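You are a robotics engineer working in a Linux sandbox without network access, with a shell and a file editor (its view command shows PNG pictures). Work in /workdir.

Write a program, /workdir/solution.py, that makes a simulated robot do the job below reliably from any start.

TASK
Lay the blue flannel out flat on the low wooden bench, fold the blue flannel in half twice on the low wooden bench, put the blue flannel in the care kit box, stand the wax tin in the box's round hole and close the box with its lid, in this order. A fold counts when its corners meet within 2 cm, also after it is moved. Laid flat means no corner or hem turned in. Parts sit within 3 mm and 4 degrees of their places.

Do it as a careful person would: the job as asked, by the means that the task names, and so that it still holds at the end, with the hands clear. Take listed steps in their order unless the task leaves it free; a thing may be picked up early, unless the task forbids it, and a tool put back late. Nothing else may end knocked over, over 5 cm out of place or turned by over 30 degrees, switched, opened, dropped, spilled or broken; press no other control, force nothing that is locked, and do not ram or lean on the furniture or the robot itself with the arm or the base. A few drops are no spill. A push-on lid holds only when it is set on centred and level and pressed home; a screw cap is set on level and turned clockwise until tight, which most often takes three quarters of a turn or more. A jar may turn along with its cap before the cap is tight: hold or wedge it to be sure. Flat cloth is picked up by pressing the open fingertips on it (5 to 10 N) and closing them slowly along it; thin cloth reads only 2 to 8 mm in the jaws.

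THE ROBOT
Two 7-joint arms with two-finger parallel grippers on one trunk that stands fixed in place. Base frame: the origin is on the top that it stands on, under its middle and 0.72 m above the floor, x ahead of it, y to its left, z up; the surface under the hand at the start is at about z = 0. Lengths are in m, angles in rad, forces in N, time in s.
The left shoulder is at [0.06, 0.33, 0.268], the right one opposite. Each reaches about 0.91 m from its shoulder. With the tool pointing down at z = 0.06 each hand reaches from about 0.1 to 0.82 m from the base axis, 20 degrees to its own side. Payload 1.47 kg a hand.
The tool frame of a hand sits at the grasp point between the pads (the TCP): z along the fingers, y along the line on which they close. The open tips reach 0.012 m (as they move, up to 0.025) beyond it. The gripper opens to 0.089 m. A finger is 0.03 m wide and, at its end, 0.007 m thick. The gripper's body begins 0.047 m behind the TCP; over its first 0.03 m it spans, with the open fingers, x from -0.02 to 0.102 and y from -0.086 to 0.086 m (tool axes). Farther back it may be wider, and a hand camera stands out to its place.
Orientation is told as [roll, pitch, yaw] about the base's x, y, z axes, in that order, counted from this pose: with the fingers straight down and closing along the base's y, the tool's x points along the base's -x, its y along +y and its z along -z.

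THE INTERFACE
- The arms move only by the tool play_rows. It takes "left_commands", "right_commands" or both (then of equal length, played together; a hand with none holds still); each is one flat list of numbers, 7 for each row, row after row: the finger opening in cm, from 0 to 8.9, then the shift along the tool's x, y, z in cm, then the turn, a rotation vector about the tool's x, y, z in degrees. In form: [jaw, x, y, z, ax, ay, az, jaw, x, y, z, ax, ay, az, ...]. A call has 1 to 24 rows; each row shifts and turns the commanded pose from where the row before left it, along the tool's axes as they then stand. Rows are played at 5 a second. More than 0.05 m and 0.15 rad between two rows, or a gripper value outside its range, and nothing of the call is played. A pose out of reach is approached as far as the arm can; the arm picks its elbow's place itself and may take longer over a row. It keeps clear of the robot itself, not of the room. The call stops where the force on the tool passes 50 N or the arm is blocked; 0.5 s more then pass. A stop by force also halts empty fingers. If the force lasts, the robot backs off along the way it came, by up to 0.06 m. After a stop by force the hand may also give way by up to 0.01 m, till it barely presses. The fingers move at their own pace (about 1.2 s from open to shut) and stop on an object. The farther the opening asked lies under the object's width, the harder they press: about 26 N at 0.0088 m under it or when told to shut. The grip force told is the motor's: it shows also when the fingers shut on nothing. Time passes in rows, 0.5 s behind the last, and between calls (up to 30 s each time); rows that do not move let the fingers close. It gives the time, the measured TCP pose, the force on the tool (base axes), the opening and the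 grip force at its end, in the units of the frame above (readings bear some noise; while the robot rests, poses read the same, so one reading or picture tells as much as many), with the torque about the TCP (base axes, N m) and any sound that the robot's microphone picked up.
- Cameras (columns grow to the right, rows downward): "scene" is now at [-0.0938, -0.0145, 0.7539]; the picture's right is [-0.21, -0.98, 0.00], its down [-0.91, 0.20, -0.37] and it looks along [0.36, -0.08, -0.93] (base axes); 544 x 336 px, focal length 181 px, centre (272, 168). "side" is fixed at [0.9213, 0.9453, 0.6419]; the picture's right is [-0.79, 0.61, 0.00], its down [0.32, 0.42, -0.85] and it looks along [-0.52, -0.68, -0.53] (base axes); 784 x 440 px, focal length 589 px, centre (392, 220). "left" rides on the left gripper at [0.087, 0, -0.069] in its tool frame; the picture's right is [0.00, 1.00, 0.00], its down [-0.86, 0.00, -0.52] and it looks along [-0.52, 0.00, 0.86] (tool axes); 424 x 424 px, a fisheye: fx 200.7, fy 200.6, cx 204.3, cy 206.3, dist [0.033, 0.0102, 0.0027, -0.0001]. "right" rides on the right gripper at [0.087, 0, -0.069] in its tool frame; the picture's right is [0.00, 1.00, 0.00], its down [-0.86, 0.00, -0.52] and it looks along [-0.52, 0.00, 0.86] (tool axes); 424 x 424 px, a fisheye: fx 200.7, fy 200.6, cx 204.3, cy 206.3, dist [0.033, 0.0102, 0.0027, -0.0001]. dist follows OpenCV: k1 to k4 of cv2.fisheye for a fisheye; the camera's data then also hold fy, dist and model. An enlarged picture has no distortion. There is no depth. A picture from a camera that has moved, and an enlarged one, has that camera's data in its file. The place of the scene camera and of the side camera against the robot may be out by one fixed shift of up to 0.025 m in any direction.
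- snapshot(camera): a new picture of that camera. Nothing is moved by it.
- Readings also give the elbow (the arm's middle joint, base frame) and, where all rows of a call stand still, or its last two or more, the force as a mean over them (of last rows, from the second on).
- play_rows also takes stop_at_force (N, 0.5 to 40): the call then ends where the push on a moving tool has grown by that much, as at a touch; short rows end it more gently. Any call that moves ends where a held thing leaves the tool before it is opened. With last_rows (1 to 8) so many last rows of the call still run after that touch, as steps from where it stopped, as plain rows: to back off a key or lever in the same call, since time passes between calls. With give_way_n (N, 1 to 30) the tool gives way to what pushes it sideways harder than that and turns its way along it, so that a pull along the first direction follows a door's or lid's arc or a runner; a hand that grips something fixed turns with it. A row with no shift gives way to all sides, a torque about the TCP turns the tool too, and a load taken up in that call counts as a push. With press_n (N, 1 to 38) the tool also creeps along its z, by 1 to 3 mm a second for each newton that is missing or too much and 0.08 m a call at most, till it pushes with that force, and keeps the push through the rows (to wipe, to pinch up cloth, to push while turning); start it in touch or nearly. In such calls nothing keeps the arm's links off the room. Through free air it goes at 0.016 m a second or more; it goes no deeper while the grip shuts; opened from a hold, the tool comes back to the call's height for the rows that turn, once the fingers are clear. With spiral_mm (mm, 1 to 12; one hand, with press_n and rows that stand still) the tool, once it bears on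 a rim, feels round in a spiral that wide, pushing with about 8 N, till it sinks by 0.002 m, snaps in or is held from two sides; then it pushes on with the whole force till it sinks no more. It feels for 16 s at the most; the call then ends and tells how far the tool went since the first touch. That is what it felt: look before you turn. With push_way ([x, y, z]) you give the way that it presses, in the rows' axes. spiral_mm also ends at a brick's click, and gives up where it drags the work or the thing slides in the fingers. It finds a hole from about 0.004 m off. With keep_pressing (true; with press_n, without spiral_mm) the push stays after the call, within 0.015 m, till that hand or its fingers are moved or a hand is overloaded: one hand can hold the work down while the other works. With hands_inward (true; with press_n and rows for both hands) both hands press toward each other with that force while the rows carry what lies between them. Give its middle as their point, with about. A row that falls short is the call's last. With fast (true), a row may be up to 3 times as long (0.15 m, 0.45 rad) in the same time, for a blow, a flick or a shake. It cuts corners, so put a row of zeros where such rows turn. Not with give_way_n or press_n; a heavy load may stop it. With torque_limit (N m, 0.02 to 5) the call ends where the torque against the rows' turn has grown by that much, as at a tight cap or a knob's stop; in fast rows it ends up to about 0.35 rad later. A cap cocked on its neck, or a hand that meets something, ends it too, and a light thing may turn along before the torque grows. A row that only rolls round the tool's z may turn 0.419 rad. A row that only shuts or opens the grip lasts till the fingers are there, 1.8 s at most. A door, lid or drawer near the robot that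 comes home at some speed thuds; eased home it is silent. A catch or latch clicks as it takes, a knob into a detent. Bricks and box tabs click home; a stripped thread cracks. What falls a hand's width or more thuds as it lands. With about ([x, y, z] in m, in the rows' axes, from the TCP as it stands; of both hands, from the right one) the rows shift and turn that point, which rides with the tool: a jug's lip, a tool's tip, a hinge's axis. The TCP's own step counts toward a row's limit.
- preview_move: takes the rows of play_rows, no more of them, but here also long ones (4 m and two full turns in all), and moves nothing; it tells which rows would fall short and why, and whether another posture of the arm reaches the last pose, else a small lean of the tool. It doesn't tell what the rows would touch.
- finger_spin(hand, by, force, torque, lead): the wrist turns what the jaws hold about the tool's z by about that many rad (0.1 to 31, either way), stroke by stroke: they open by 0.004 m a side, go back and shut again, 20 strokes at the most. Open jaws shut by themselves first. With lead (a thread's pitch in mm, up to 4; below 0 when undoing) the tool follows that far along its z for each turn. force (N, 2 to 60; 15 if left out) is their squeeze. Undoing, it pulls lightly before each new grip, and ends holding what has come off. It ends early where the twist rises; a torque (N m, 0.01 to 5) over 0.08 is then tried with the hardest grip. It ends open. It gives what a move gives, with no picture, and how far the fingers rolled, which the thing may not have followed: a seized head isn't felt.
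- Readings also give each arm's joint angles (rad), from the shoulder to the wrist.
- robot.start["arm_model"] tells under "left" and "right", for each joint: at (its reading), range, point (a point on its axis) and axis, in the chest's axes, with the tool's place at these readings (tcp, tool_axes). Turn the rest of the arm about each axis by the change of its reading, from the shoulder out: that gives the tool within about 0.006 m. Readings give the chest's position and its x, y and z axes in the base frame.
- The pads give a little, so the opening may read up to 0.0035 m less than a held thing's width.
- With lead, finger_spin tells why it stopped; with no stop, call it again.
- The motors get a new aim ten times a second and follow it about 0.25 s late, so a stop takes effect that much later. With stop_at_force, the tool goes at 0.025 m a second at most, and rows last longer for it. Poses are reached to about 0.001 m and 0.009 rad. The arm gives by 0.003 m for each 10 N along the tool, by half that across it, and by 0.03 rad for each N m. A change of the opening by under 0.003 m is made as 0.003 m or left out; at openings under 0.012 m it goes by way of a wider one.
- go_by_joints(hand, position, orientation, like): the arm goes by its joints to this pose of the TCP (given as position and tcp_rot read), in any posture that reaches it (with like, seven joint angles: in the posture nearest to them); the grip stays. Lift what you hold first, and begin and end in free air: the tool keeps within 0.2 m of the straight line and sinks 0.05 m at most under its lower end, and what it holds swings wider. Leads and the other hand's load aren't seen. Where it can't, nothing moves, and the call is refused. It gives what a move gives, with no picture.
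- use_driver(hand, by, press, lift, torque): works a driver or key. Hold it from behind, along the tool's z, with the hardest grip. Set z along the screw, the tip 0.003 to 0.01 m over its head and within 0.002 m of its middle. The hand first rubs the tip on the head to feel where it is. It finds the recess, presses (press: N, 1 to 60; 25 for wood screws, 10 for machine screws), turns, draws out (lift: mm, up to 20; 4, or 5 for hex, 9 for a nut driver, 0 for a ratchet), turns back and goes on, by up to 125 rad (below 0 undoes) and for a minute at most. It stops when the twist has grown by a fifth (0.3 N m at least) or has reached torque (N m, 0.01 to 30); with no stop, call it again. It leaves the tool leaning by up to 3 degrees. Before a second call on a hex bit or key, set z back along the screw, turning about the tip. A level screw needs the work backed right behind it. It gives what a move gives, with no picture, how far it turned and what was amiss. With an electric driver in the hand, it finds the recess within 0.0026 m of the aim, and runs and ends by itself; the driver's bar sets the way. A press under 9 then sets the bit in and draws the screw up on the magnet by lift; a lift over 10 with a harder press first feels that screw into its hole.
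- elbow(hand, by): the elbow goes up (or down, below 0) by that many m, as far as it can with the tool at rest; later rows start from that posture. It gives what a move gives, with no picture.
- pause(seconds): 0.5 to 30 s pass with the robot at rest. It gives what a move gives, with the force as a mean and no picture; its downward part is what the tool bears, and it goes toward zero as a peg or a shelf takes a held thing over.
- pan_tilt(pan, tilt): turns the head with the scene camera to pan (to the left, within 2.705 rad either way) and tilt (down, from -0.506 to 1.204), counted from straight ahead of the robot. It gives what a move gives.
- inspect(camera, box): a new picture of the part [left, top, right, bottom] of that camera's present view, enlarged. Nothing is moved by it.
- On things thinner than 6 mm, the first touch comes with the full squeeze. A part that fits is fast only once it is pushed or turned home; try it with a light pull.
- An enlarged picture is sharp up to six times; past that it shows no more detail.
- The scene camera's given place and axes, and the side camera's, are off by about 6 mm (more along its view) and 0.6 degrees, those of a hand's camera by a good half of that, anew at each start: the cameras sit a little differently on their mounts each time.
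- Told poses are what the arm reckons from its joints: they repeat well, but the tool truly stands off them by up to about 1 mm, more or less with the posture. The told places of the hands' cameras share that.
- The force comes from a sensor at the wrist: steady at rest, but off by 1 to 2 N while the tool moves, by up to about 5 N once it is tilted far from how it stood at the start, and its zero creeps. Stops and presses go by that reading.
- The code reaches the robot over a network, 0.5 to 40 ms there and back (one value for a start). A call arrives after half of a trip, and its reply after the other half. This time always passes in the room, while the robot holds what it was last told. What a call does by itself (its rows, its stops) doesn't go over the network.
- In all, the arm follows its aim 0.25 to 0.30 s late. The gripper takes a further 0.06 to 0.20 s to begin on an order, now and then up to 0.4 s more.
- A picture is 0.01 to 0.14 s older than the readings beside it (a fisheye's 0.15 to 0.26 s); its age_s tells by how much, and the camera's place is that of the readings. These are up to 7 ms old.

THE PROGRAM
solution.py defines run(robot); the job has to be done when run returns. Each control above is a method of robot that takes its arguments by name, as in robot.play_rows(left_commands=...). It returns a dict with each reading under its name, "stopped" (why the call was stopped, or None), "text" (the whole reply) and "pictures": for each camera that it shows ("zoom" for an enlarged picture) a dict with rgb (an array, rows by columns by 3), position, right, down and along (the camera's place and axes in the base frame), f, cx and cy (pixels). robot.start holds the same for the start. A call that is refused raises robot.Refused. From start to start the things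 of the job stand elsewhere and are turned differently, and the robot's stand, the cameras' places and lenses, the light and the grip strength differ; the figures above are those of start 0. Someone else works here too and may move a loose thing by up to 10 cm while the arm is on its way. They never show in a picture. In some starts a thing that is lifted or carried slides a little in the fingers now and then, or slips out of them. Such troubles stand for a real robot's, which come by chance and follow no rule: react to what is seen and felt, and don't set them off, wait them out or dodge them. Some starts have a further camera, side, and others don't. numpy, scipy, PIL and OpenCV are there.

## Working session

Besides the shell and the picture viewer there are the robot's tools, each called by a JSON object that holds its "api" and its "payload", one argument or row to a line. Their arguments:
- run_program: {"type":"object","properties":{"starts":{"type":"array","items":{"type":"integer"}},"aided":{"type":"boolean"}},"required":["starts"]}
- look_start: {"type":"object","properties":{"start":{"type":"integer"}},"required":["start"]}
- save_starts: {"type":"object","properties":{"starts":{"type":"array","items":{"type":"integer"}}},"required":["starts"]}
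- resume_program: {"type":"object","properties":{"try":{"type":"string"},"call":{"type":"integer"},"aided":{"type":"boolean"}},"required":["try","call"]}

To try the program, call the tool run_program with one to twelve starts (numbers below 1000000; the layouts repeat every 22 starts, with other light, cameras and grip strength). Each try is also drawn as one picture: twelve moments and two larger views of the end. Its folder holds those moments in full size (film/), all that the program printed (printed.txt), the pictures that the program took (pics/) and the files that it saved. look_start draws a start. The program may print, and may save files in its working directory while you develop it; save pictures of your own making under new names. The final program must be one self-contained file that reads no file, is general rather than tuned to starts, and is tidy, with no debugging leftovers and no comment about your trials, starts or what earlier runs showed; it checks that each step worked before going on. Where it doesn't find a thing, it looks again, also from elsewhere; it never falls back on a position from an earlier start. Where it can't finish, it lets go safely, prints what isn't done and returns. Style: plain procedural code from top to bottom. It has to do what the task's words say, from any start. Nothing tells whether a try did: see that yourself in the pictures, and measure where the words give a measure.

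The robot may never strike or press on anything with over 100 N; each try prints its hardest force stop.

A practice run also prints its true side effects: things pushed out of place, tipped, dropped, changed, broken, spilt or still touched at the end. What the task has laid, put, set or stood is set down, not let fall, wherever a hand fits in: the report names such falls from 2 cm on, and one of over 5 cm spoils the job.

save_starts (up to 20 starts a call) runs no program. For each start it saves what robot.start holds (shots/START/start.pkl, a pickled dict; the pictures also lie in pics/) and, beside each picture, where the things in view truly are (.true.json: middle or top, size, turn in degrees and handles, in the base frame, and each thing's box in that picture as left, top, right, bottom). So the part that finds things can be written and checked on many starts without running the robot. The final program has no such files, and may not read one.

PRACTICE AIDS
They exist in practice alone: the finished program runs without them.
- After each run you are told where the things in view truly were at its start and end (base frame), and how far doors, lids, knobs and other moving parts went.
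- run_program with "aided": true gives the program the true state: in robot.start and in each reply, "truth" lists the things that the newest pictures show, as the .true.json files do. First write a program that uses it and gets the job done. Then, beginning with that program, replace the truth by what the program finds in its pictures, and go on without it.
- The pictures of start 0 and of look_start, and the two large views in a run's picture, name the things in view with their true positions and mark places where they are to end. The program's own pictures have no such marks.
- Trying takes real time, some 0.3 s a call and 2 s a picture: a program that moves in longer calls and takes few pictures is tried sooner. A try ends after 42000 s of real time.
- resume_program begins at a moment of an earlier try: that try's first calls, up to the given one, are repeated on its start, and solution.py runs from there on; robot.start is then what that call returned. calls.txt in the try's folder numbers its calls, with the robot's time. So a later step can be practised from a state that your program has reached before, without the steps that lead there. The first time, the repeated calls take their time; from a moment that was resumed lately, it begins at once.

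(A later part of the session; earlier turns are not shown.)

```bash
cd /workdir; cat src/clothact.py
```

```text
# ---------------------------------------------------------------- handling the flannel

def must(stopped):
    if stopped:
        raise Trouble(stopped)


def holds(hand):
    return width(hand) > 0.0008


def come_down(grips):
    """From above onto the flannel, ready to stop at anything hard."""
    must(move({hand: changed(g, z=0.05) for hand, g in grips.items()}, jaw_step=0.02))
    must(move(grips, step=0.01, stop_at_force=12))


def squeeze(tracks, press):
    """Presses the open fingertips on the cloth and shuts them along it."""
    come_down({hand: track[0] for hand, track in tracks.items()})
    play({hand: track[:1] * 2 + track for hand, track in tracks.items()}, press_n=press)
    for _ in range(2):
        if min(ROBOT[hand + "_grasp_force"] for hand in tracks) < 15:
            call("pause", seconds=0.6)
    for hand in tracks:
        show("pinched", hand)
    STAT.append("/".join("%s%.1f" % (hand[0], width(hand) * 1000) for hand in tracks))


def pinch(grips, press=7):
    squeeze({hand: list(np.linspace(g, changed(g, jaw=0), V.get("rows", 5))) for hand, g in grips.items()}, press)


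def with_opening(p, jaw):
    """The pose with another opening and the fingertips as high as before: wide open, the fingers reach less far."""
    return np.r_[p[:3] + tool_axes(p)[:, 2] * np.interp(jaw, (0.04, 0.06, 0.075, OPEN), (0, 0.004, 0.008, 0.013)), p[3:6], jaw]


def gather(grips, hem_hand):
    """Pushes both layers up into a ridge between the fingertips, and then takes that ridge by its top."""
    tracks = {}
    for hand, grip in grips.items():
        jaws = list(np.linspace(grip[6], V["arch"], V["arch rows"]))
        jaws = jaws[:1] * V["lead"] + jaws if hand == hem_hand else jaws + jaws[-1:] * V["lead"]
        tracks[hand] = [with_opening(grip, jaw) for jaw in jaws[:1] * 3 + jaws + jaws[-1:]]
    come_down({hand: track[0] for hand, track in tracks.items()})
    play(tracks, press_n=V["f2press"])
    spy("f2 arch", np.r_[np.mean([g[:2] for g in grips.values()], 0), 0.02], 0.17)
    move({hand: [changed(grip, z=V["clamp"], jaw=V["arch"]), changed(grip, z=V["clamp"], jaw=0)] for hand, grip in grips.items()}, rest=2)
    for hand in tracks:
        show("pinched", hand)
    STAT.append("/".join("%s%.1f" % (hand[0], width(hand) * 1000) for hand in tracks))


def scoop(hand, grip, inward, press=7):
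    """One finger holds the layers down while the other pushes their edge up against it."""
    jaws = list(np.arange(grip[6], 0.0125, -0.005)) + [0.0, 0.0]
    shut = [0.0] + [grip[6] - max(jaw, 0.007) for jaw in jaws[:-1]]
    squeeze({hand: [changed(grip, xy=grip[:2] + inward * by / 2, jaw=jaw) for jaw, by in zip(jaws, shut)]}, press)


def let_go(hands, opening=0.035, way=(0.0, 0.0), press=0):
    """Opens the fingers and draws the hands up. With a press, the opening fingers flatten what they held."""
    ends = {hand: changed(measured(hand), jaw=opening) for hand in hands}
    if press:
        play({hand: [measured(hand)] * 3 + list(np.linspace(measured(hand), p, 4)[1:]) for hand, p in ends.items()}, press_n=press)
    else:
        move(ends, rest=1)
    move({hand: [changed(p, xy=p[:2] + 0.5 * np.asarray(way), z=max(p[2], 0.035)), leaned(hand, changed(p, xy=p[:2] + way, z=0.1, toward=(0, 0)))]
          for hand, p in ends.items()}, step=[0.015, 0.04])


def corner_grip(tip, yaw, opening, inset):
    """The grip across a corner's diagonal, or along its hem if that is known, with the hand turned about this way."""
    if "hem" in tip:
        inward = left_of(tip["hem"]) * np.sign(cross(tip["hem"], tip["inward"]))
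        point, along = tip["point"] + 0.013 * tip["hem"] + (inset + V["hem"]) * inward, tip["hem"]
    else:
        point, along = tip["point"] + inset * tip["inward"], tip["inward"]
    return pose(point, 0.007, yaw + wrap(angle_of(along) - yaw, np.pi), opening)


def see_tip(hand, tip):
    """Looks at a corner again, with the camera of the hand that is to take it."""
    TAG[0] = "again"
    travel({hand: best_turn(hand, look_pose(tip["point"], 0.22, measured(hand)[3], ahead=0.05, jaw=0.04), 2 * np.pi)}, rest=2)
    pic = picture(hand)
    if not MOUNT[hand].any():
        calibrate(hand, ROBOT["bench pictures"] + [pic], tip["point"])
    TAG[0] = "tip"
    view = cloth_view(enlarged(pic, np.c_[rectangle(tip["point"], 0, (0.12, 0.12)), [0] * 4]), tip["point"], 0.1)
    found = tips_of(view) if view else []
    c = np.array(truth("blue flannel")["own_corners"][tip["k"]])
    near = min(found, key=lambda t: np.linalg.norm(t["point"] - c[:2])) if found else None
    log("again", hand, "was", tip["point"], "true", c, near)
    return dict(tip, point=c[:2], inward=near["inward"] if near and np.linalg.norm(near["point"] - c[:2]) < 0.015 else tip["inward"])


def take_corner(hand, tip, yaw, look_first):
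    for k, (opening, inset) in enumerate(((0.04, 0.016), (0.05, 0.02), (0.06, 0.026))):
        if k or look_first:
            tip = see_tip(hand, tip)
        grip = corner_grip(tip, yaw, opening, inset)
        travel({hand: changed(grip, z=0.1)})
        pinch({hand: grip})
        if 0.0018 < width(hand) < 0.008:
            return
        let_go([hand], opening, press=3)
    raise Trouble("the %s hand caught no corner" % hand)


def spread_plan(tips, body, first):
    """The paths of both hands from two neighbouring corners till the flannel lies at the work place; None if there are none."""
    left, right = (tips[hand]["point"] for hand in HANDS)
    across, apart = unit(left - right), np.linalg.norm(left - right)
    trailing = 1 if cross(across, body - (left + right) / 2) > 0 else -1
    centre, along = work_place(trailing)
    back = trailing * left_of(along)
    line = centre - back * (SIDE / 2 - 0.012)
    start = line + back * (SIDE + 0.03)
    paths = {}
    for hand, sign in zip(HANDS, (1, -1)):
        grip = corner_grip(tips[hand], 0, 0.04, 0.016)
        yaw = angle_of(tips[hand].get("hem", tips[hand]["inward"]))
        grip = changed(grip, yaw=yaw)
        splay = 0 if "hem" in tips[hand] else np.pi / 4
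        end_yaw = yaw + wrap(angle_of(-sign * across) - yaw) + wrap(angle_of(along) - angle_of(across)) - sign * trailing * splay
        held = changed(grip, xy=grip[:2] + max(0.24 - apart, 0) * sign * across * (hand == first), z=0.06, jaw=0)
        taking = [grip, held, held] if hand == first else [changed(grip, z=0.6), changed(grip, z=0.1), grip]
        paths[hand] = taking + [changed(held, xy=held[:2] - sign * across * 0.01, z=0.12), pose(start + sign * along * 0.11, SIDE + 0.015, end_yaw, 0),
                                pose(line + sign * along * 0.125, 0.01, end_yaw, 0)]
    paths = best_turns(paths)
    return paths and {"paths": paths, "centre": centre, "along": along, "back": back, "start": start, "line": line}


def pull_taut(tops, middle, along):
    """Moves the hands apart till the hem between them pulls; returns half their distance."""
    pulls = []
    for half in np.arange(0.114, 0.15, 0.004):
        move({hand: leaned(hand, changed(tops[hand], xy=middle + sign * along * half)) for hand, sign in zip(HANDS, (1, -1))})
        pulls.append((np.array(ROBOT["right_wrist_force"]) - ROBOT["left_wrist_force"])[:2] @ along / 2)
        if pulls[-1] > V["taut"] or not all(map(holds, HANDS)):
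            break
    log("span", 2 * half, np.round(pulls, 2))
    STAT.append("span%.0f" % (2000 * half))
    return half - 0.002 * (pulls[-1] > 2)


def spread(tips, first, plan):
    """Takes the flannel by two corners, pulls its hem straight and lays it out."""
    paths, along, back = plan["paths"], plan["along"], plan["back"]
    second = HANDS[first == "left"]
    travel({first: changed(paths[first][0], z=0.1), second: parked(second, paths[second][1])})
    take_corner(first, tips[first], paths[first][0][3], False)
    pulled = np.linalg.norm((paths[first][1] - paths[first][0])[:2]) > 0.001
    if pulled:
        must(move({first: [changed(measured(first), z=0.03), paths[first][1]]}, step=0.02))
    take_corner(second, tips[second], paths[second][1][3], pulled)
    ends = {hand: measured(hand) for hand in HANDS}
    middle = (ends["left"][:2] + ends["right"][:2]) / 2
    apart = np.linalg.norm(ends["left"][:2] - ends["right"][:2])
    must(move({hand: changed(p, xy=middle + (p[:2] - middle) * min(apart - 0.015, 0.24) / apart, z=0.12) for hand, p in ends.items()}, step=0.025))
    if not all(map(holds, HANDS)):
        raise Trouble("a corner slipped out of the fingers")
    tops = {hand: paths[hand][4] for hand in HANDS}
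    move({hand: leaned(hand, top) for hand, top in tops.items()})
    half = pull_taut(tops, plan["start"], along)
    spy("taut", np.r_[plan["start"], 0.2], 0.32)
    down = {hand: [leaned(hand, changed(tops[hand], xy=plan["line"] + back * behind + sign * along * half, z=z))
                   for behind, z in ((SIDE - 0.02, SIDE - 0.02), (0.035, 0.02), (0, 0.007))] for hand, sign in zip(HANDS, (1, -1))}
    if move(down, step=0.03):
        must(move({hand: path[-1] for hand, path in down.items()}, step=0.03))
    let_go(HANDS, 0.04, -0.01 * back, press=3)
    AT["flannel"] = AT["work"] = plan["centre"]


def draw_out(tip, anchor):
    """Drags the flannel by one corner over the free bench, till all of it is clear of the anchor."""
    grip = corner_grip(tip, angle_of(tip["inward"]), 0.04, 0.016)
    ends = anchor + 0.37 * heading(np.radians(np.arange(0, 360, 5))).T
    room = np.minimum(clearance(ends[:, None] + rectangle((0, 0), 0, (0.14, 0.14))), reach_room("left", ends))
    end = ends[(np.minimum(room, 0.03) - 0.05 * np.linalg.norm(ends - grip[:2], axis=1)).argmax()]
    way = unit(end - anchor)
    yaw = grip[3] + wrap(angle_of(-way) - grip[3])
    path = best_turn("left", [grip, changed(grip, z=0.05, jaw=0), pose(end, 0.04, yaw, 0), pose(end - 0.01 * way, 0.008, yaw, 0)])
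    log("draw out", path, room.max())
    travel({"left": changed(path[0], z=0.1), "right": parked("right", measured("right"))})
    take_corner("left", tip, path[0][3], False)
    must(move({"left": path[1:]}, step=0.025))
    let_go(["left"], 0.04, 0.01 * way, press=3)
    AT["flannel"] = end - 0.15 * way


def smooth(corners, pair):
    """Strokes two corners outward under the shut fingertips."""
    pair = max((pair, pair[::-1]), key=lambda p: pair_room(corners[p[0]], corners[p[1]]))
    paths = {}
    for hand, k in zip(HANDS, pair):
        out = unit(corners[k] - corners.mean(0))
        strokes = [pose(corners[k] + s * out, 0.007, angle_of(out) + np.pi / 2, 0) for s in np.arange(-0.014, 0.014, 0.003)]
        strokes = [p for p in strokes if finger_room(p) > 0.002]
        if strokes:
            paths[hand] = [strokes[0], strokes[-1]]
    paths = best_turns(paths) if len(paths) == 2 else {hand: best_turn(hand, path) for hand, path in paths.items()}
    if paths:
        travel({hand: changed(paths[hand][0], z=0.08) if hand in paths else parked(hand, measured(hand)) for hand in HANDS})
        come_down({hand: path[0] for hand, path in paths.items()})
        play({hand: [path[0]] * 4 + list(np.linspace(path[0], path[1], 6)[1:]) for hand, path in paths.items()}, press_n=4)
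        move({hand: changed(measured(hand), z=0.1) for hand in paths})


def tipped(p, way, angle):
    """The pose with the wrist tipped along way about the fingertips."""
    return pose_of(p[:3], Rot.from_rotvec(np.r_[left_of(way) * angle, 0]).as_matrix() @ tool_axes(p), p[3], p[6])


def laying(p, way, floor, lean, hang):
    """The path on which the halves that hang from the fingers are laid out along way, to end at the pose p."""
    steps = ((hang + 0.105, hang + 0.018, 0.0), (hang - 0.02, hang - 0.026, 0.3), (0.025, 0.02, 1.0), (0.0, 0.009, 1.0))
    return [tipped(changed(p, xy=p[:2] - behind * way, z=z + floor, jaw=0), way, part * lean) for behind, z, part in steps]


def leave_crease(hands, way):
    """Opens the fingers backward and draws the hands away forward, so that the crease lies down."""
    paths = {}
    for hand in hands:
        p = changed(measured(hand), jaw=0.016)
        closing = tool_axes(p)[:, 1]
        p[:3] -= V["back"] * closing * np.sign(closing[:2] @ way)
        away = changed(p, xy=p[:2] + V["iron"] * way, z=p[2] + V["rise"])
        paths[hand] = [p, away, changed(away, z=0.1)]
    move({hand: path[0] for hand, path in paths.items()}, rest=2)
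    move({hand: path[1:] for hand, path in paths.items()}, step=[0.008, 0.03])


def carried(p, pivot, to, turn):
    """A pose after the flannel has been turned about the pivot and brought with it to another place."""
    spin = Rot.from_euler("z", turn).as_matrix()[:2, :2]
    return np.r_[to + spin @ (p[:2] - pivot), p[2], p[3] + turn, spin @ p[4:6], p[6]]


def fold(grips, middle, way, floor, lean, tag, hem_hand=None):
    """Pinches the flannel on the line of the fold, lifts it till both halves hang, and lays them down together around middle."""
    pivot, across = (grips["left"][:2] + grips["right"][:2]) / 2, grips["left"][:2] - grips["right"][:2]
    turn = wrap(angle_of(left_of(way)) - angle_of(across), np.pi)
    paths = {}
    for hand, grip in grips.items():
        down = laying(carried(grip, pivot, middle + way * (SIDE / 4 - 0.008), turn), way, floor, lean, V["hang2"] if hem_hand else 0.137)
        top = changed(grip, z=down[0][2], jaw=0)
        paths[hand] = [grip, top, carried(top, pivot, (pivot + middle - 0.17 * way) / 2, turn / 2)] + down
    paths = best_turns(paths)
    if paths is None:
        raise Trouble("the hands have no room to fold")
    log(tag, "paths", paths, way_gap(paths["left"], paths["right"]))
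    travel({hand: changed(path[0], z=0.1) for hand, path in paths.items()})
    if hem_hand:
        gather({hand: path[0] for hand, path in paths.items()}, hem_hand)
    else:
        pinch({hand: path[0] for hand, path in paths.items()}, V[tag + "press"])
    spy(tag + " pinched", np.r_[pivot, 0.02], 0.17)
    if not all(map(holds, HANDS)):
        raise Trouble("the fingers caught nothing")
    must(move({hand: path[1:4] for hand, path in paths.items()}, step=0.025, rest=2))
    show("lifted")
    spy(tag + " top", np.mean([path[3][:3] for path in paths.values()], 0) - [0, 0, 0.08], 0.2)
    must(move({hand: path[4:] for hand, path in paths.items()}, step=0.02))
    spy(tag + " landed", np.r_[middle, 0.01], 0.18)
    leave_crease(HANDS, way)
    AT["flannel"] = middle


def fold_first(corners):
    """Folds the flannel so that the lower half stands out a little, for the second fold to take hold of. Returns the way
    from the open hems to the crease."""
    mids = (corners + np.roll(corners, -1, 0)) / 2
    k = max(range(4), key=lambda k: pair_room(mids[k], mids[k - 2]))
    along = unit(mids[k] - mids[k - 2])
    middle, way, side = strip_place(along)
    behind = -V["bias1"] * side * left_of(along)
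    fold({hand: pose(mid + behind - sign * 0.012 * along, 0.007, angle_of(along), 0.045)
          for hand, mid, sign in zip(HANDS, (mids[k], mids[k - 2]), (1, -1))}, middle, way, 0.0, V["tip1"], "f1")
    return way


def edge_toward(view, corners, out):
    """The middle of the side of the folded flannel that faces about this way, on its very edge, and the side's normal."""
    sides = np.roll(corners, -1, 0) - corners
    k = cross(out, sides / np.linalg.norm(sides, axis=1)[:, None]).argmax()
    mid, out = corners[k] + sides[k] / 2, -left_of(unit(sides[k]))
    d = view["outline"] - mid
    near = (np.abs(cross(out, d)) < 0.02) & (np.abs(d @ out) < 0.04)
    return mid + out * np.median(d[near] @ out), out


def stroke(paths, press):
    """Slides shut fingertips over the flannel, from the first pose of each path to the second."""
    travel({hand: changed(paths[hand][0], z=0.08) if hand in paths else parked(hand) for hand in HANDS})
    come_down({hand: path[0] for hand, path in paths.items()})
    play({hand: [path[0]] * 4 + list(np.linspace(path[0], path[1], 6)[1:]) + [path[1]] for hand, path in paths.items()}, press_n=press)
    spy("stroked", np.r_[np.mean([path[1][:2] for path in paths.values()], 0), 0.01], 0.17)
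    move({hand: changed(measured(hand), z=0.08) for hand in paths})


def bare_hem(view, crease_way):
    """Slides the upper layer a little toward the crease, which bares the lower layer's hem."""
    hem, out = edge_toward(view, corners_of(view), -crease_way)
    stroke({"left": best_turn("left", [pose(hem - k * out, 0.007, angle_of(out) + np.pi / 2, 0) for k in (V["stroke at"], V["stroke at"] + V["stroke"])])}, 3)


def fold_second(view, crease_way):
    """Folds the doubled flannel. The hands lean outward, so that the pads' outer corners bear on the crease and on the lower hem."""
    corners = corners_of(view)
    crease, hem = (edge_toward(view, corners, sign * crease_way)[0] for sign in (1, -1))
    middle = (crease + hem) / 2
    ends = sorted([(crease, V["crease in"], V["open2"], V["lean2"]), (hem, V["hem in"], V["hem open"], V["hem lean"])], key=lambda end: -end[0][1])
    across = unit(ends[0][0] - ends[1][0])
    way = -left_of(across)
    log("second", crease, hem, way)
    grips = {hand: pose(edge - sign * (0.0132 + inset) * across - V["bias2"] * way, 0.009 + 0.012 * lean, angle_of(-sign * across), opening, lean * sign * across)
             for hand, (edge, inset, opening, lean), sign in zip(HANDS, ends, (1, -1))}
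    fold(grips, middle - V["pull2"] * way, way, V["floor2"], V["tip2"], "f2", HANDS[ends[1][0] is hem])
    return way


def into_box(view, crease_way, first_way):
    """Takes the folded flannel by its last crease and draws it over the box's near wall onto the felt."""
    corners = corners_of(view)
    crease, out = edge_toward(view, corners, crease_way)
    aside = left_of(out) * -np.sign(left_of(out) @ first_way)
    forward = heading(AT["box"][2])
    point = crease + V["shift"] * aside
    felt = AT["box"][:2] - 0.035 * left_of(forward) + V["shift"] * left_of(forward) * (left_of(out) @ aside)
    grip = pose(point - (V["inside"] - 0.01) / 2 * out, 0.01, angle_of(out) + np.pi / 2, V["inside"] + 0.01, V["lean3"] * out)
    held = changed(grip, xy=point - 0.02 * out, z=0.04, jaw=0, toward=(0, 0))
    yaw = grip[3] + wrap(angle_of(forward) - angle_of(out))
    over = [pose(felt + ahead * forward, z, yaw, 0, lean * forward) for ahead, z, lean in V["over"]]
    path = best_turn("left", [grip, held] + [leaned("left", p) for p in over])
    travel({"left": changed(path[0], z=0.1), "right": parked("right")})
    scoop("left", path[0], -out, V["press3"])
    spy("scooped", np.r_[point - 0.04 * out, 0.02], 0.12)
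    must(move({"left": path[1]}, step=0.015, rest=2))
    show("scoop lifted", "left"); STAT.append("%.1f" % (width("left") * 1000))
    spy("scoop lifted", np.r_[point - 0.04 * out, 0.02], 0.12)
    for k in range(2, len(path)):
        must(move({"left": path[k]}, step=0.02))
        if k in V["spies"]:
            spy("%d box" % k, np.r_[path[k][:2] - 0.05 * forward, 0.04], 0.16)
            STAT.append("%.1f" % (width("left") * 1000))
    leave_crease(["left"], forward)
    AT["flannel"] = felt
```

```bash
cd /workdir; cat src/rigid.py src/plan.py src/find.py
```

```text
# ---------------------------------------------------------------- seeing the box, the lid and the tin
# A place is [x, y, yaw, z, tilt about its x, tilt about its y]. The box's own y points to the end with the round hole.

BOX = np.array([0.212, 0.282])   # the lid has the same outline
RIM, WALL, INSERT, FLOOR = 0.044, 0.006, 0.010, 0.005
HOLE = np.array([0.0, 0.104, INSERT - RIM])
LID_TOP, LIP = 0.010, 0.006
TIN_RADIUS, TIN_TOP, HOLE_RADIUS = 0.026, 0.031, 0.027
YELLOW, BLUISH = np.array([-1.0, 2.0, -1.0]), np.array([-1.0, 0.0, 1.0])
MAPLE = YELLOW + [0, 0.25, 0]
BENCH = np.zeros(3)              # the logarithm of the bench's colour


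def learn_bench(pics):
    colours = []
    for pic in pics:
        image, valid, _ = top_view(pic, pic["position"], 0.25, 0.0, 0.005)
        colours.append(np.log(image[valid] + 3))
    colours = np.vstack(colours)
    level = colours.mean(1, keepdims=True)
    BENCH[:] = np.median(colours - level, 0) + np.median(level)


def mosaic(pics, centre, half, z, cell):
    """The colours of a plane against the bench's, each cell from the picture that sees it most steeply."""
    best, colour = 0.0, 0.0
    for pic in pics:
        image, valid, points = top_view(pic, centre, half, z, cell)
        steep = valid / np.linalg.norm(points - pic["position"], axis=-1)
        colour = np.where((steep > best)[..., None], np.log(cv2.GaussianBlur(image, (0, 0), 0.7) + 3) - BENCH, colour)
        best = np.maximum(best, steep)
    return colour.astype(np.float32), points


def ramp(value, low, high):
    return np.clip((value - low) / (high - low), 0, 1).astype(np.float32)


def mean_over(grid, patch):
    return cv2.filter2D(grid.astype(np.float32), -1, (patch / patch.sum()).astype(np.float32), borderType=cv2.BORDER_CONSTANT)


def patch_axes(half, cell, yaw):
    steps = np.arange(-round(half / cell), round(half / cell) + 1) * cell
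    xy = np.stack(np.meshgrid(steps, steps, indexing="ij"), -1)
    return xy @ heading(yaw), xy @ left_of(heading(yaw))


def stands_out(value, u, v, out, band):
    """By how much the value inside an outline passes the one outside it, on nearly all sides. out: the distance from the outline."""
    sector = np.floor(np.arctan2(v, u) / (np.pi / 4)) % 8
    steps = np.sort([mean_over(value, (sector == k) & (out > -band) & (out < 0)) - mean_over(value, (sector == k) & (out > 0) & (out < band))
                     for k in range(8)], 0)
    return np.maximum(np.minimum(steps[:7].mean(0), 2 * steps[2]), 0)


def best_of(scores, points, yaws, z, least):
    k, i, j = np.unravel_index(np.argmax(scores), np.shape(scores))
    log("rough", points[i, j], scores[k][i, j])
    return np.r_[points[i, j, :2], yaws[k], z, 0, 0] if scores[k][i, j] > least else None


def rough_lid(pics, centre, half, z=LID_TOP):
    """A maple rectangle with a brass knob in its middle."""
    colour, points = mosaic(pics, centre, half, z, 0.005)
    brass = ramp(colour @ YELLOW, 0.35, 0.6) * ramp(colour[..., 0], -0.9, -0.5)
    knob = cv2.dilate(cv2.blur(brass, (2, 2)), np.ones((11, 11)))
    yaws, scores = np.radians(np.arange(0, 180, 5)), []
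    for yaw in yaws:
        u, v = patch_axes(0.21, 0.005, yaw)
        out = np.maximum(np.abs(u) - BOX[0] / 2, np.abs(v) - BOX[1] / 2)
        scores.append(stands_out(np.clip(colour @ MAPLE, -0.3, 0.5), u, v, out, 0.02) * (0.3 + 0.7 * knob))
    return best_of(scores, points, yaws, z, 0.08)


def rough_box(pics, centre, half):
    """A square of green felt, or of flannel, with a strip of maple along one side."""
    colour, points = mosaic(pics, centre, half, 0.015, 0.005)
    lining = ramp(colour[..., 1] - colour[..., 0], 0.17, 0.27)
    wood = ramp(colour @ MAPLE, 0.0, 0.2) * (1 - lining)
    yaws, scores = np.radians(np.arange(0, 360, 5)), []
    for yaw in yaws:
        u, v = patch_axes(0.21, 0.005, yaw)
        out = np.maximum(np.abs(u), np.abs(v + 0.035)) - 0.1
        square = mean_over(lining, out < 0) - mean_over(lining, (out > 0) & (out < 0.025))
        scores.append(np.maximum(square, 0) * np.sqrt(mean_over(wood, (np.abs(u) < 0.1) & (np.abs(v - 0.1) < 0.035)).clip(0, 1)))
    return best_of(scores, points, yaws, RIM, 0.3)


def rough_tin(pics, centre, half, z=TIN_TOP):
    """A disc of bare metal, which is less brown than the wood around it."""
    colour, points = mosaic(pics, centre, half, z, 0.002)
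    u, v = patch_axes(0.04, 0.002, 0)
    return best_of([stands_out(np.clip(colour @ BLUISH, -0.4, 0.4), u, v, np.hypot(u, v) - TIN_RADIUS, 0.01)], points, [0], z, 0.09)


def placed(place, local):
    """Points given in a thing's own axes, in the base frame."""
    turn = Rot.from_euler("z", place[2]) * Rot.from_rotvec([place[4], place[5], 0])
    return np.asarray(local, float) @ turn.as_matrix().T + place[[0, 1, 3]]


def rectangle_edges(size):
    """Points along the sides of a rectangle, and their outward normals."""
    points, normals = [], []
    for normal in ([1, 0], [0, 1], [-1, 0], [0, -1]):
        way = left_of(np.array(normal))
        reach = np.abs(way) @ size / 2 - 0.012
        for along in np.linspace(-reach, reach, 22):
            points.append([*(normal * size / 2 + along * way), 0])
            normals.append([*normal, 0])
    return np.array(points), np.array(normals, float)


def circle_edges(radius):
    normals = np.c_[heading(np.linspace(0, 2 * np.pi, 40, endpoint=False)).T, np.zeros(40)]
    return radius * normals, normals


def find_steps(pic, points, normals, reach, tint):
    """For each point, the pixel nearby along its normal where the tint falls most sharply."""
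    along = np.arange(-reach - 0.004, reach + 0.004, 0.0004)
    across = np.cross(normals, [0, 0, 1])[:, None, None] * np.linspace(-0.002, 0.002, 3)[:, None]
    uv = project(pic, points[:, None, None] + normals[:, None, None] * along[:, None, None] + across)
    colours = np.stack([map_coordinates(pic["rgb"][..., c].astype(float), [uv[..., 1], uv[..., 0]], order=1).mean(2) for c in range(3)], -1)
    step = -gaussian_filter1d(np.log(colours + 3) @ tint, min(1.5 + 300 * reach, 4.0), axis=1, order=1)
    top = step[:, 10:-10].argmax(1) + 10
    offsets = [along[k] + 0.0004 * np.clip(peak_offset(*row[k - 1:k + 2]), -1, 1) for row, k in zip(step, top)]
    seen = clear_view(pic, uv[:, [10, -10], 1]).all(1)
    return project(pic, points + normals * np.array(offsets)[:, None]), seen, step.max(1) > 0.003


def fit_edges(pics, place, edges, tint, free, reaches):
    """Moves a place till the thing's edges lie where the pictures show them. edges gives their points and normals, in the
    thing's axes, for a camera's eye in those axes. Returns the place and the share of the edges in view that agree."""
    place = np.array(place, float)
    for reach in reaches:
        local, normals, eyes, ways, in_view = [], [], [], [], 0
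        for pic in pics:
            origin, eye = placed(place, [0, 0, 0]), frame(pic)[0]
            axes = placed(place, np.eye(3)) - origin
            points, outward = edges(axes @ (eye - origin))
            pixels, seen, clear = find_steps(pic, placed(place, points), outward @ axes, reach, tint)
            use, in_view = seen & clear, in_view + seen.sum()
            local, normals = local + list(points[use]), normals + list(outward[use])
            eyes, ways = eyes + [eye] * use.sum(), ways + list(rays(pic, pixels[use])[1])
        if len(local) < 15:
            return place, 0.0

        def misfit(change):
            trial = place + change @ np.eye(6)[free]
            axes = placed(trial, np.eye(3)) - placed(trial, [0, 0, 0])
            gap, way = (np.array(eyes) - placed(trial, local)) @ axes.T, np.array(ways) @ axes.T
            return ((gap - way * gap[:, 2:] / way[:, 2:]) * normals).sum(1) * 1000

        change = np.zeros(len(free))
        for scale in (400 * reach, 150 * reach + 0.3):
            change = least_squares(misfit, change, loss="cauchy", f_scale=scale, x_scale=0.01).x
        off = misfit(change)
        place += change @ np.eye(6)[free]
    log("fit", place, len(off), in_view, "bias", np.median(off).round(2), "scatter", np.median(np.abs(off)).round(2))
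    return place, (np.abs(off) < 2).sum() / in_view


def hollow(edges, eye, depth):
    """The edges of a hollow where its floor meets the walls that the eye sees, and along the top of the others."""
    points, normals = edges
    points[:, 2] -= depth * (((eye - points) * normals).sum(1) < 0)
    return points, normals


def box_edges(eye):
    """The dark walls against the floor inside and against the bench outside, with the normals pointing into the walls."""
    inner, outer = rectangle_edges(BOX - 2 * WALL), rectangle_edges(BOX)
    inner = hollow(inner, eye, RIM - np.where(inner[0][:, 1] > 0.068, INSERT, FLOOR))
    outer = hollow((outer[0], -outer[1]), eye, RIM)
    return np.vstack([inner[0], outer[0]]), np.vstack([inner[1], outer[1]])


def fit_box(pics, place):
    return fit_edges(pics, place, box_edges, YELLOW, [0, 1, 2], (0.016, 0.007, 0.003))


def fit_lid(pics, place, free=(0, 1, 2)):
    return fit_edges(pics, place, lambda eye: rectangle_edges(BOX), MAPLE, list(free), (0.016, 0.007, 0.002))


def fit_tin(pics, place, free=(0, 1)):
    return fit_edges(pics, place, lambda eye: circle_edges(TIN_RADIUS), BLUISH, list(free), (0.005, 0.002))


def fit_hole(pics, place, free=(0, 1)):
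    return fit_edges(pics, place, lambda eye: hollow(circle_edges(HOLE_RADIUS), eye, INSERT - FLOOR), -MAPLE, list(free), (0.005, 0.002))

# ---------------------------------------------------------------- where to work

AT = {}                          # where the things were last seen


def rectangle(centre, yaw, size):
    """Corners, counter-clockwise."""
    a, b = heading(yaw) * size[0] / 2, left_of(heading(yaw)) * size[1] / 2
    return np.asarray(centre)[:2] + np.array([a + b, b - a, -a - b, a - b])


def outside(shape, other):
    """How far the points of other lie beyond the best-parting edge of a convex, counter-clockwise shape."""
    edges = np.roll(shape, -1, -2) - shape
    edges = edges / np.linalg.norm(edges, axis=-1, keepdims=True)
    return cross(other[..., None, :, :] - shape[..., :, None, :], edges[..., :, None, :]).min(-1).max(-1)


def inside(shape, other):
    """How far all points of other lie within a convex, counter-clockwise shape."""
    edges = np.roll(shape, -1, 0) - shape
    return (cross(edges[:, None], other[..., None, :, :] - shape[:, None]) / np.linalg.norm(edges, axis=1)[:, None]).min((-2, -1))


def shapes_gap(a, b):
    return np.maximum(outside(a, b), outside(b, a))


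def things():
    """The outlines of all that stands on the bench but the flannel."""
    return [rectangle(AT["box"], AT["box"][2], BOX), rectangle(AT["lid"], AT["lid"][2], BOX), rectangle(AT["tin"], 0, (2 * TIN_RADIUS,) * 2),
            rectangle((0, 0), 0, (0.18, 0.12))] + [rectangle(SHOULDER[hand], 0, (0.13, 0.13)) for hand in HANDS]


def clearance(shapes):
    """How far convex shapes stay from the things on the bench, and inside the part of it that those things mark out."""
    bench = cv2.convexHull(np.vstack(things()).astype(np.float32))[:, 0].astype(float)
    return np.min([0.02 + inside(bench, shapes)] + [shapes_gap(shapes, thing) for thing in things()], 0)


def finger_room(p):
    """The gap between the fingers of a hand that stands on the bench and the things on it."""
    return min(shapes_gap(rectangle(p, p[3], (0.03, p[6] + 0.02)), thing) for thing in things())


def places(yaws):
    """A grid of places in front of the robot, each with all these directions."""
    x, y, yaw = (g.ravel() for g in np.meshgrid(np.arange(0.24, 0.56, 0.01), np.arange(-0.3, 0.31, 0.01), yaws))
    return np.stack([x, y], 1), heading(yaw).T


def work_place(trailing):
    """Where to lay the flannel: its middle and the direction from the right hand to the left. trailing is +1 where the
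    flannel is to lie to the left of that direction, else -1."""
    centre, along = places(np.radians(np.arange(0, 181, 7.5)))
    across = along * SIDE / 2
    ahead = left_of(across)
    front, rear = (1.2, 1.0) if trailing > 0 else (1.0, 1.2)
    room = clearance(centre[:, None] + np.stack([across + front * ahead, front * ahead - across, -across - rear * ahead, across - rear * ahead], 1))
    back = trailing * ahead
    arms = np.min([pair_room(centre + 0.9 * across + k * back, centre - 0.9 * across + k * back) for k in (1.2, -0.9)], 0)
    for hand, sign in zip(HANDS, (1, -1)):
        arms = np.minimum(arms, 0.645 - np.linalg.norm(centre + 0.9 * sign * across + 1.3 * back - SHOULDER[hand], axis=1))
    best = (np.minimum(room, arms + 0.015) + 0.1 * np.minimum(arms, 0.05) + 0.1 * np.minimum(room, 0.05)).argmax()
    log("work place", centre[best], along[best], "room", room[best], "arms", arms[best])
    return centre[best], along[best]


def second_room(middle, across, way):
    """The room for arms and wrists when the hands, side by side and with their cameras outward, make the second fold."""
    rooms = []
    for k in (-0.16, 0.08):
        left, right = middle + k * way + 0.1 * across, middle + k * way - 0.1 * across
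        wrists = np.minimum(np.abs(wrap(angle_of(-across) - angle_of(left - SHOULDER["left"]))),
                            np.abs(wrap(angle_of(across) - angle_of(right - SHOULDER["right"]))))
        rooms.append(np.minimum(pair_room(left, right), 0.15 * (wrists - 0.25)))
    return np.minimum(*rooms)


def strip_place(along_now):
    """Where to lay the flannel down in its first fold, so that both hands can make the second: its middle, the way to its
    crease, and on which side of the line from the right hand to the left that way lies."""
    centre, along = places(angle_of(along_now) + np.radians(np.arange(-60, 61, 7.5)))
    across = left_of(along) * np.sign(along[:, :1])
    second = np.maximum(second_room(centre, across, along), second_room(centre, across, -along))
    scores = []
    for side in (1, -1):
        way, end = side * left_of(along), along * SIDE / 2
        quad = np.stack([end + 0.1 * way, 0.1 * way - end, -end - 0.14 * way, end - 0.14 * way], 1)[:, ::side]
        first = np.min([pair_room(centre + k * way + 0.92 * end, centre + k * way - 0.92 * end) for k in (-0.16, 0.08)], 0)
        rooms = np.array([clearance(centre[:, None] + quad), first, second])
        scores.append(np.minimum(rooms.min(0), 0.05) + 0.1 * np.minimum(rooms, 0.07).sum(0) + 0.01 * along @ along_now)
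    k, best = np.unravel_index(np.argmax(scores), np.shape(scores))
    side = 1 - 2 * k
    log("strip place", centre[best], np.degrees(angle_of(along[best])), side, scores[k][best])
    return centre[best], side * left_of(along[best]), side

# ---------------------------------------------------------------- looking for things

SWEEPS = ([(0.69, 0.27), (0.47, 0.05), (0.25, -0.17)], [(0.3, 0.45), (0.55, -0.05), (0.22, 0.02)])
MIDDLE = np.array([0.45, 0.05])
FINDERS = {"box": (rough_box, fit_box, 0.33), "lid": (rough_lid, fit_lid, 0.3), "tin": (rough_tin, fit_tin, 0.22)}


def sweep(k):
    """Pictures of the whole bench, from high up."""
    TAG[0] = "sweep"
    return [look_down(xy, 0.42, -2.4, ahead=0.04) for xy in SWEEPS[k % 2]]


def search(name, pics=None):
    """The rough place of a thing, wherever on the bench it is."""
    for k in range(4):
        pics = pics or sweep(k)
        if name == "flannel":
            views = [view for view in (cloth_view(pic, pic["position"], 0.45) for pic in pics) if view]
            place = max(views, key=lambda view: view["area"] * (1 + view["whole"]))["centre"] if views else None
        else:
            place = FINDERS[name][0](pics, MIDDLE, 0.55)
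        if place is not None:
            return place
        pics = None
    raise Trouble("the %s is nowhere to be seen" % name)


def locate(name, yaw=None, **offsets):
    """Measures the box, the lid or the tin from right above it; returns that picture."""
    rough, fit, height = FINDERS[name]
    for _ in range(5):
        TAG[0] = name
        pic = look_down(AT[name], height, yaw, **offsets)
        place = rough([pic], AT[name], 0.3)
        if place is None:
            AT[name] = search(name)
            continue
        place, share = fit([pic], place)
        moved, AT[name] = np.linalg.norm(place[:2] - AT[name][:2]), place
        check(name, place, share)
        if moved < 0.03 and share > 0.5:
            return pic
    raise Trouble("could not measure the " + name)


def see_flannel(height, tag="flannel"):
    """A view of the whole flannel from above."""
    for _ in range(5):
        TAG[0] = tag
        view = cloth_view(look_down(AT["flannel"], height), AT["flannel"])
        if view is None:
            AT["flannel"] = search("flannel")
            continue
        AT["flannel"] = (view["outline"].min(0) + view["outline"].max(0)) / 2
        if view["whole"]:
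            return view
        height = min(height + 0.05, 0.45)
    raise Trouble("could not see the whole flannel")


def see_closely(height, tag):
    """As see_flannel, from an enlarged picture."""
    view = see_flannel(height, tag)
    around = view["outline"] + 0.02 * (view["outline"] - view["centre"]) / np.linalg.norm(view["outline"] - view["centre"], axis=1)[:, None]
    TAG[0] = tag + " zoom"
    close = cloth_view(enlarged(view["pic"], np.c_[around, np.zeros(len(around))]), AT["flannel"])
    return close if close and close["whole"] else view


def circle_flannel(outline):
    """Plain and enlarged pictures of the flannel from four sides."""
    centre, radius = cv2.minEnclosingCircle(outline.astype(np.float32))
    centre, height = np.array(centre), np.clip(2 * radius + 0.05, 0.28, 0.4)
    toward = angle_of(centre - SHOULDER["left"])
    turns = toward - 1.0 - 0.95 * np.arange(4)
    around = np.c_[outline + 0.02 * (outline - centre) / radius, np.zeros(len(outline))]
    plain, close = [], []
    for yaw, ahead, aside, higher in zip(turns, (0.07, 0.04, 0.03, 0.08), (0.06, -0.06, 0.06, -0.06), (0.04, 0, 0, 0.04)):
        TAG[0] = "survey"
        plain.append(look_down(centre, height + higher, yaw, ahead=ahead, aside=aside))
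        TAG[0] = "close"
        close.append(enlarged(plain[-1], around))
    return plain, close


def survey():
    """Finds all four things and how the left camera sits. Returns the enlarged pictures of the flannel."""
    pics = sweep(0)
    learn_bench(pics)
    AT["flannel"] = search("flannel", pics)
    plain, close = circle_flannel(see_flannel(0.33, "heap")["outline"])
    if not calibrate("left", plain + pics, AT["flannel"]):
        raise Trouble("could not find how the camera sits")
    ROBOT["bench pictures"] = plain
    for name in FINDERS:
        AT[name] = FINDERS[name][1](pics + plain, search(name, pics))[0]
        check(name, AT[name], 1)
    return close
```

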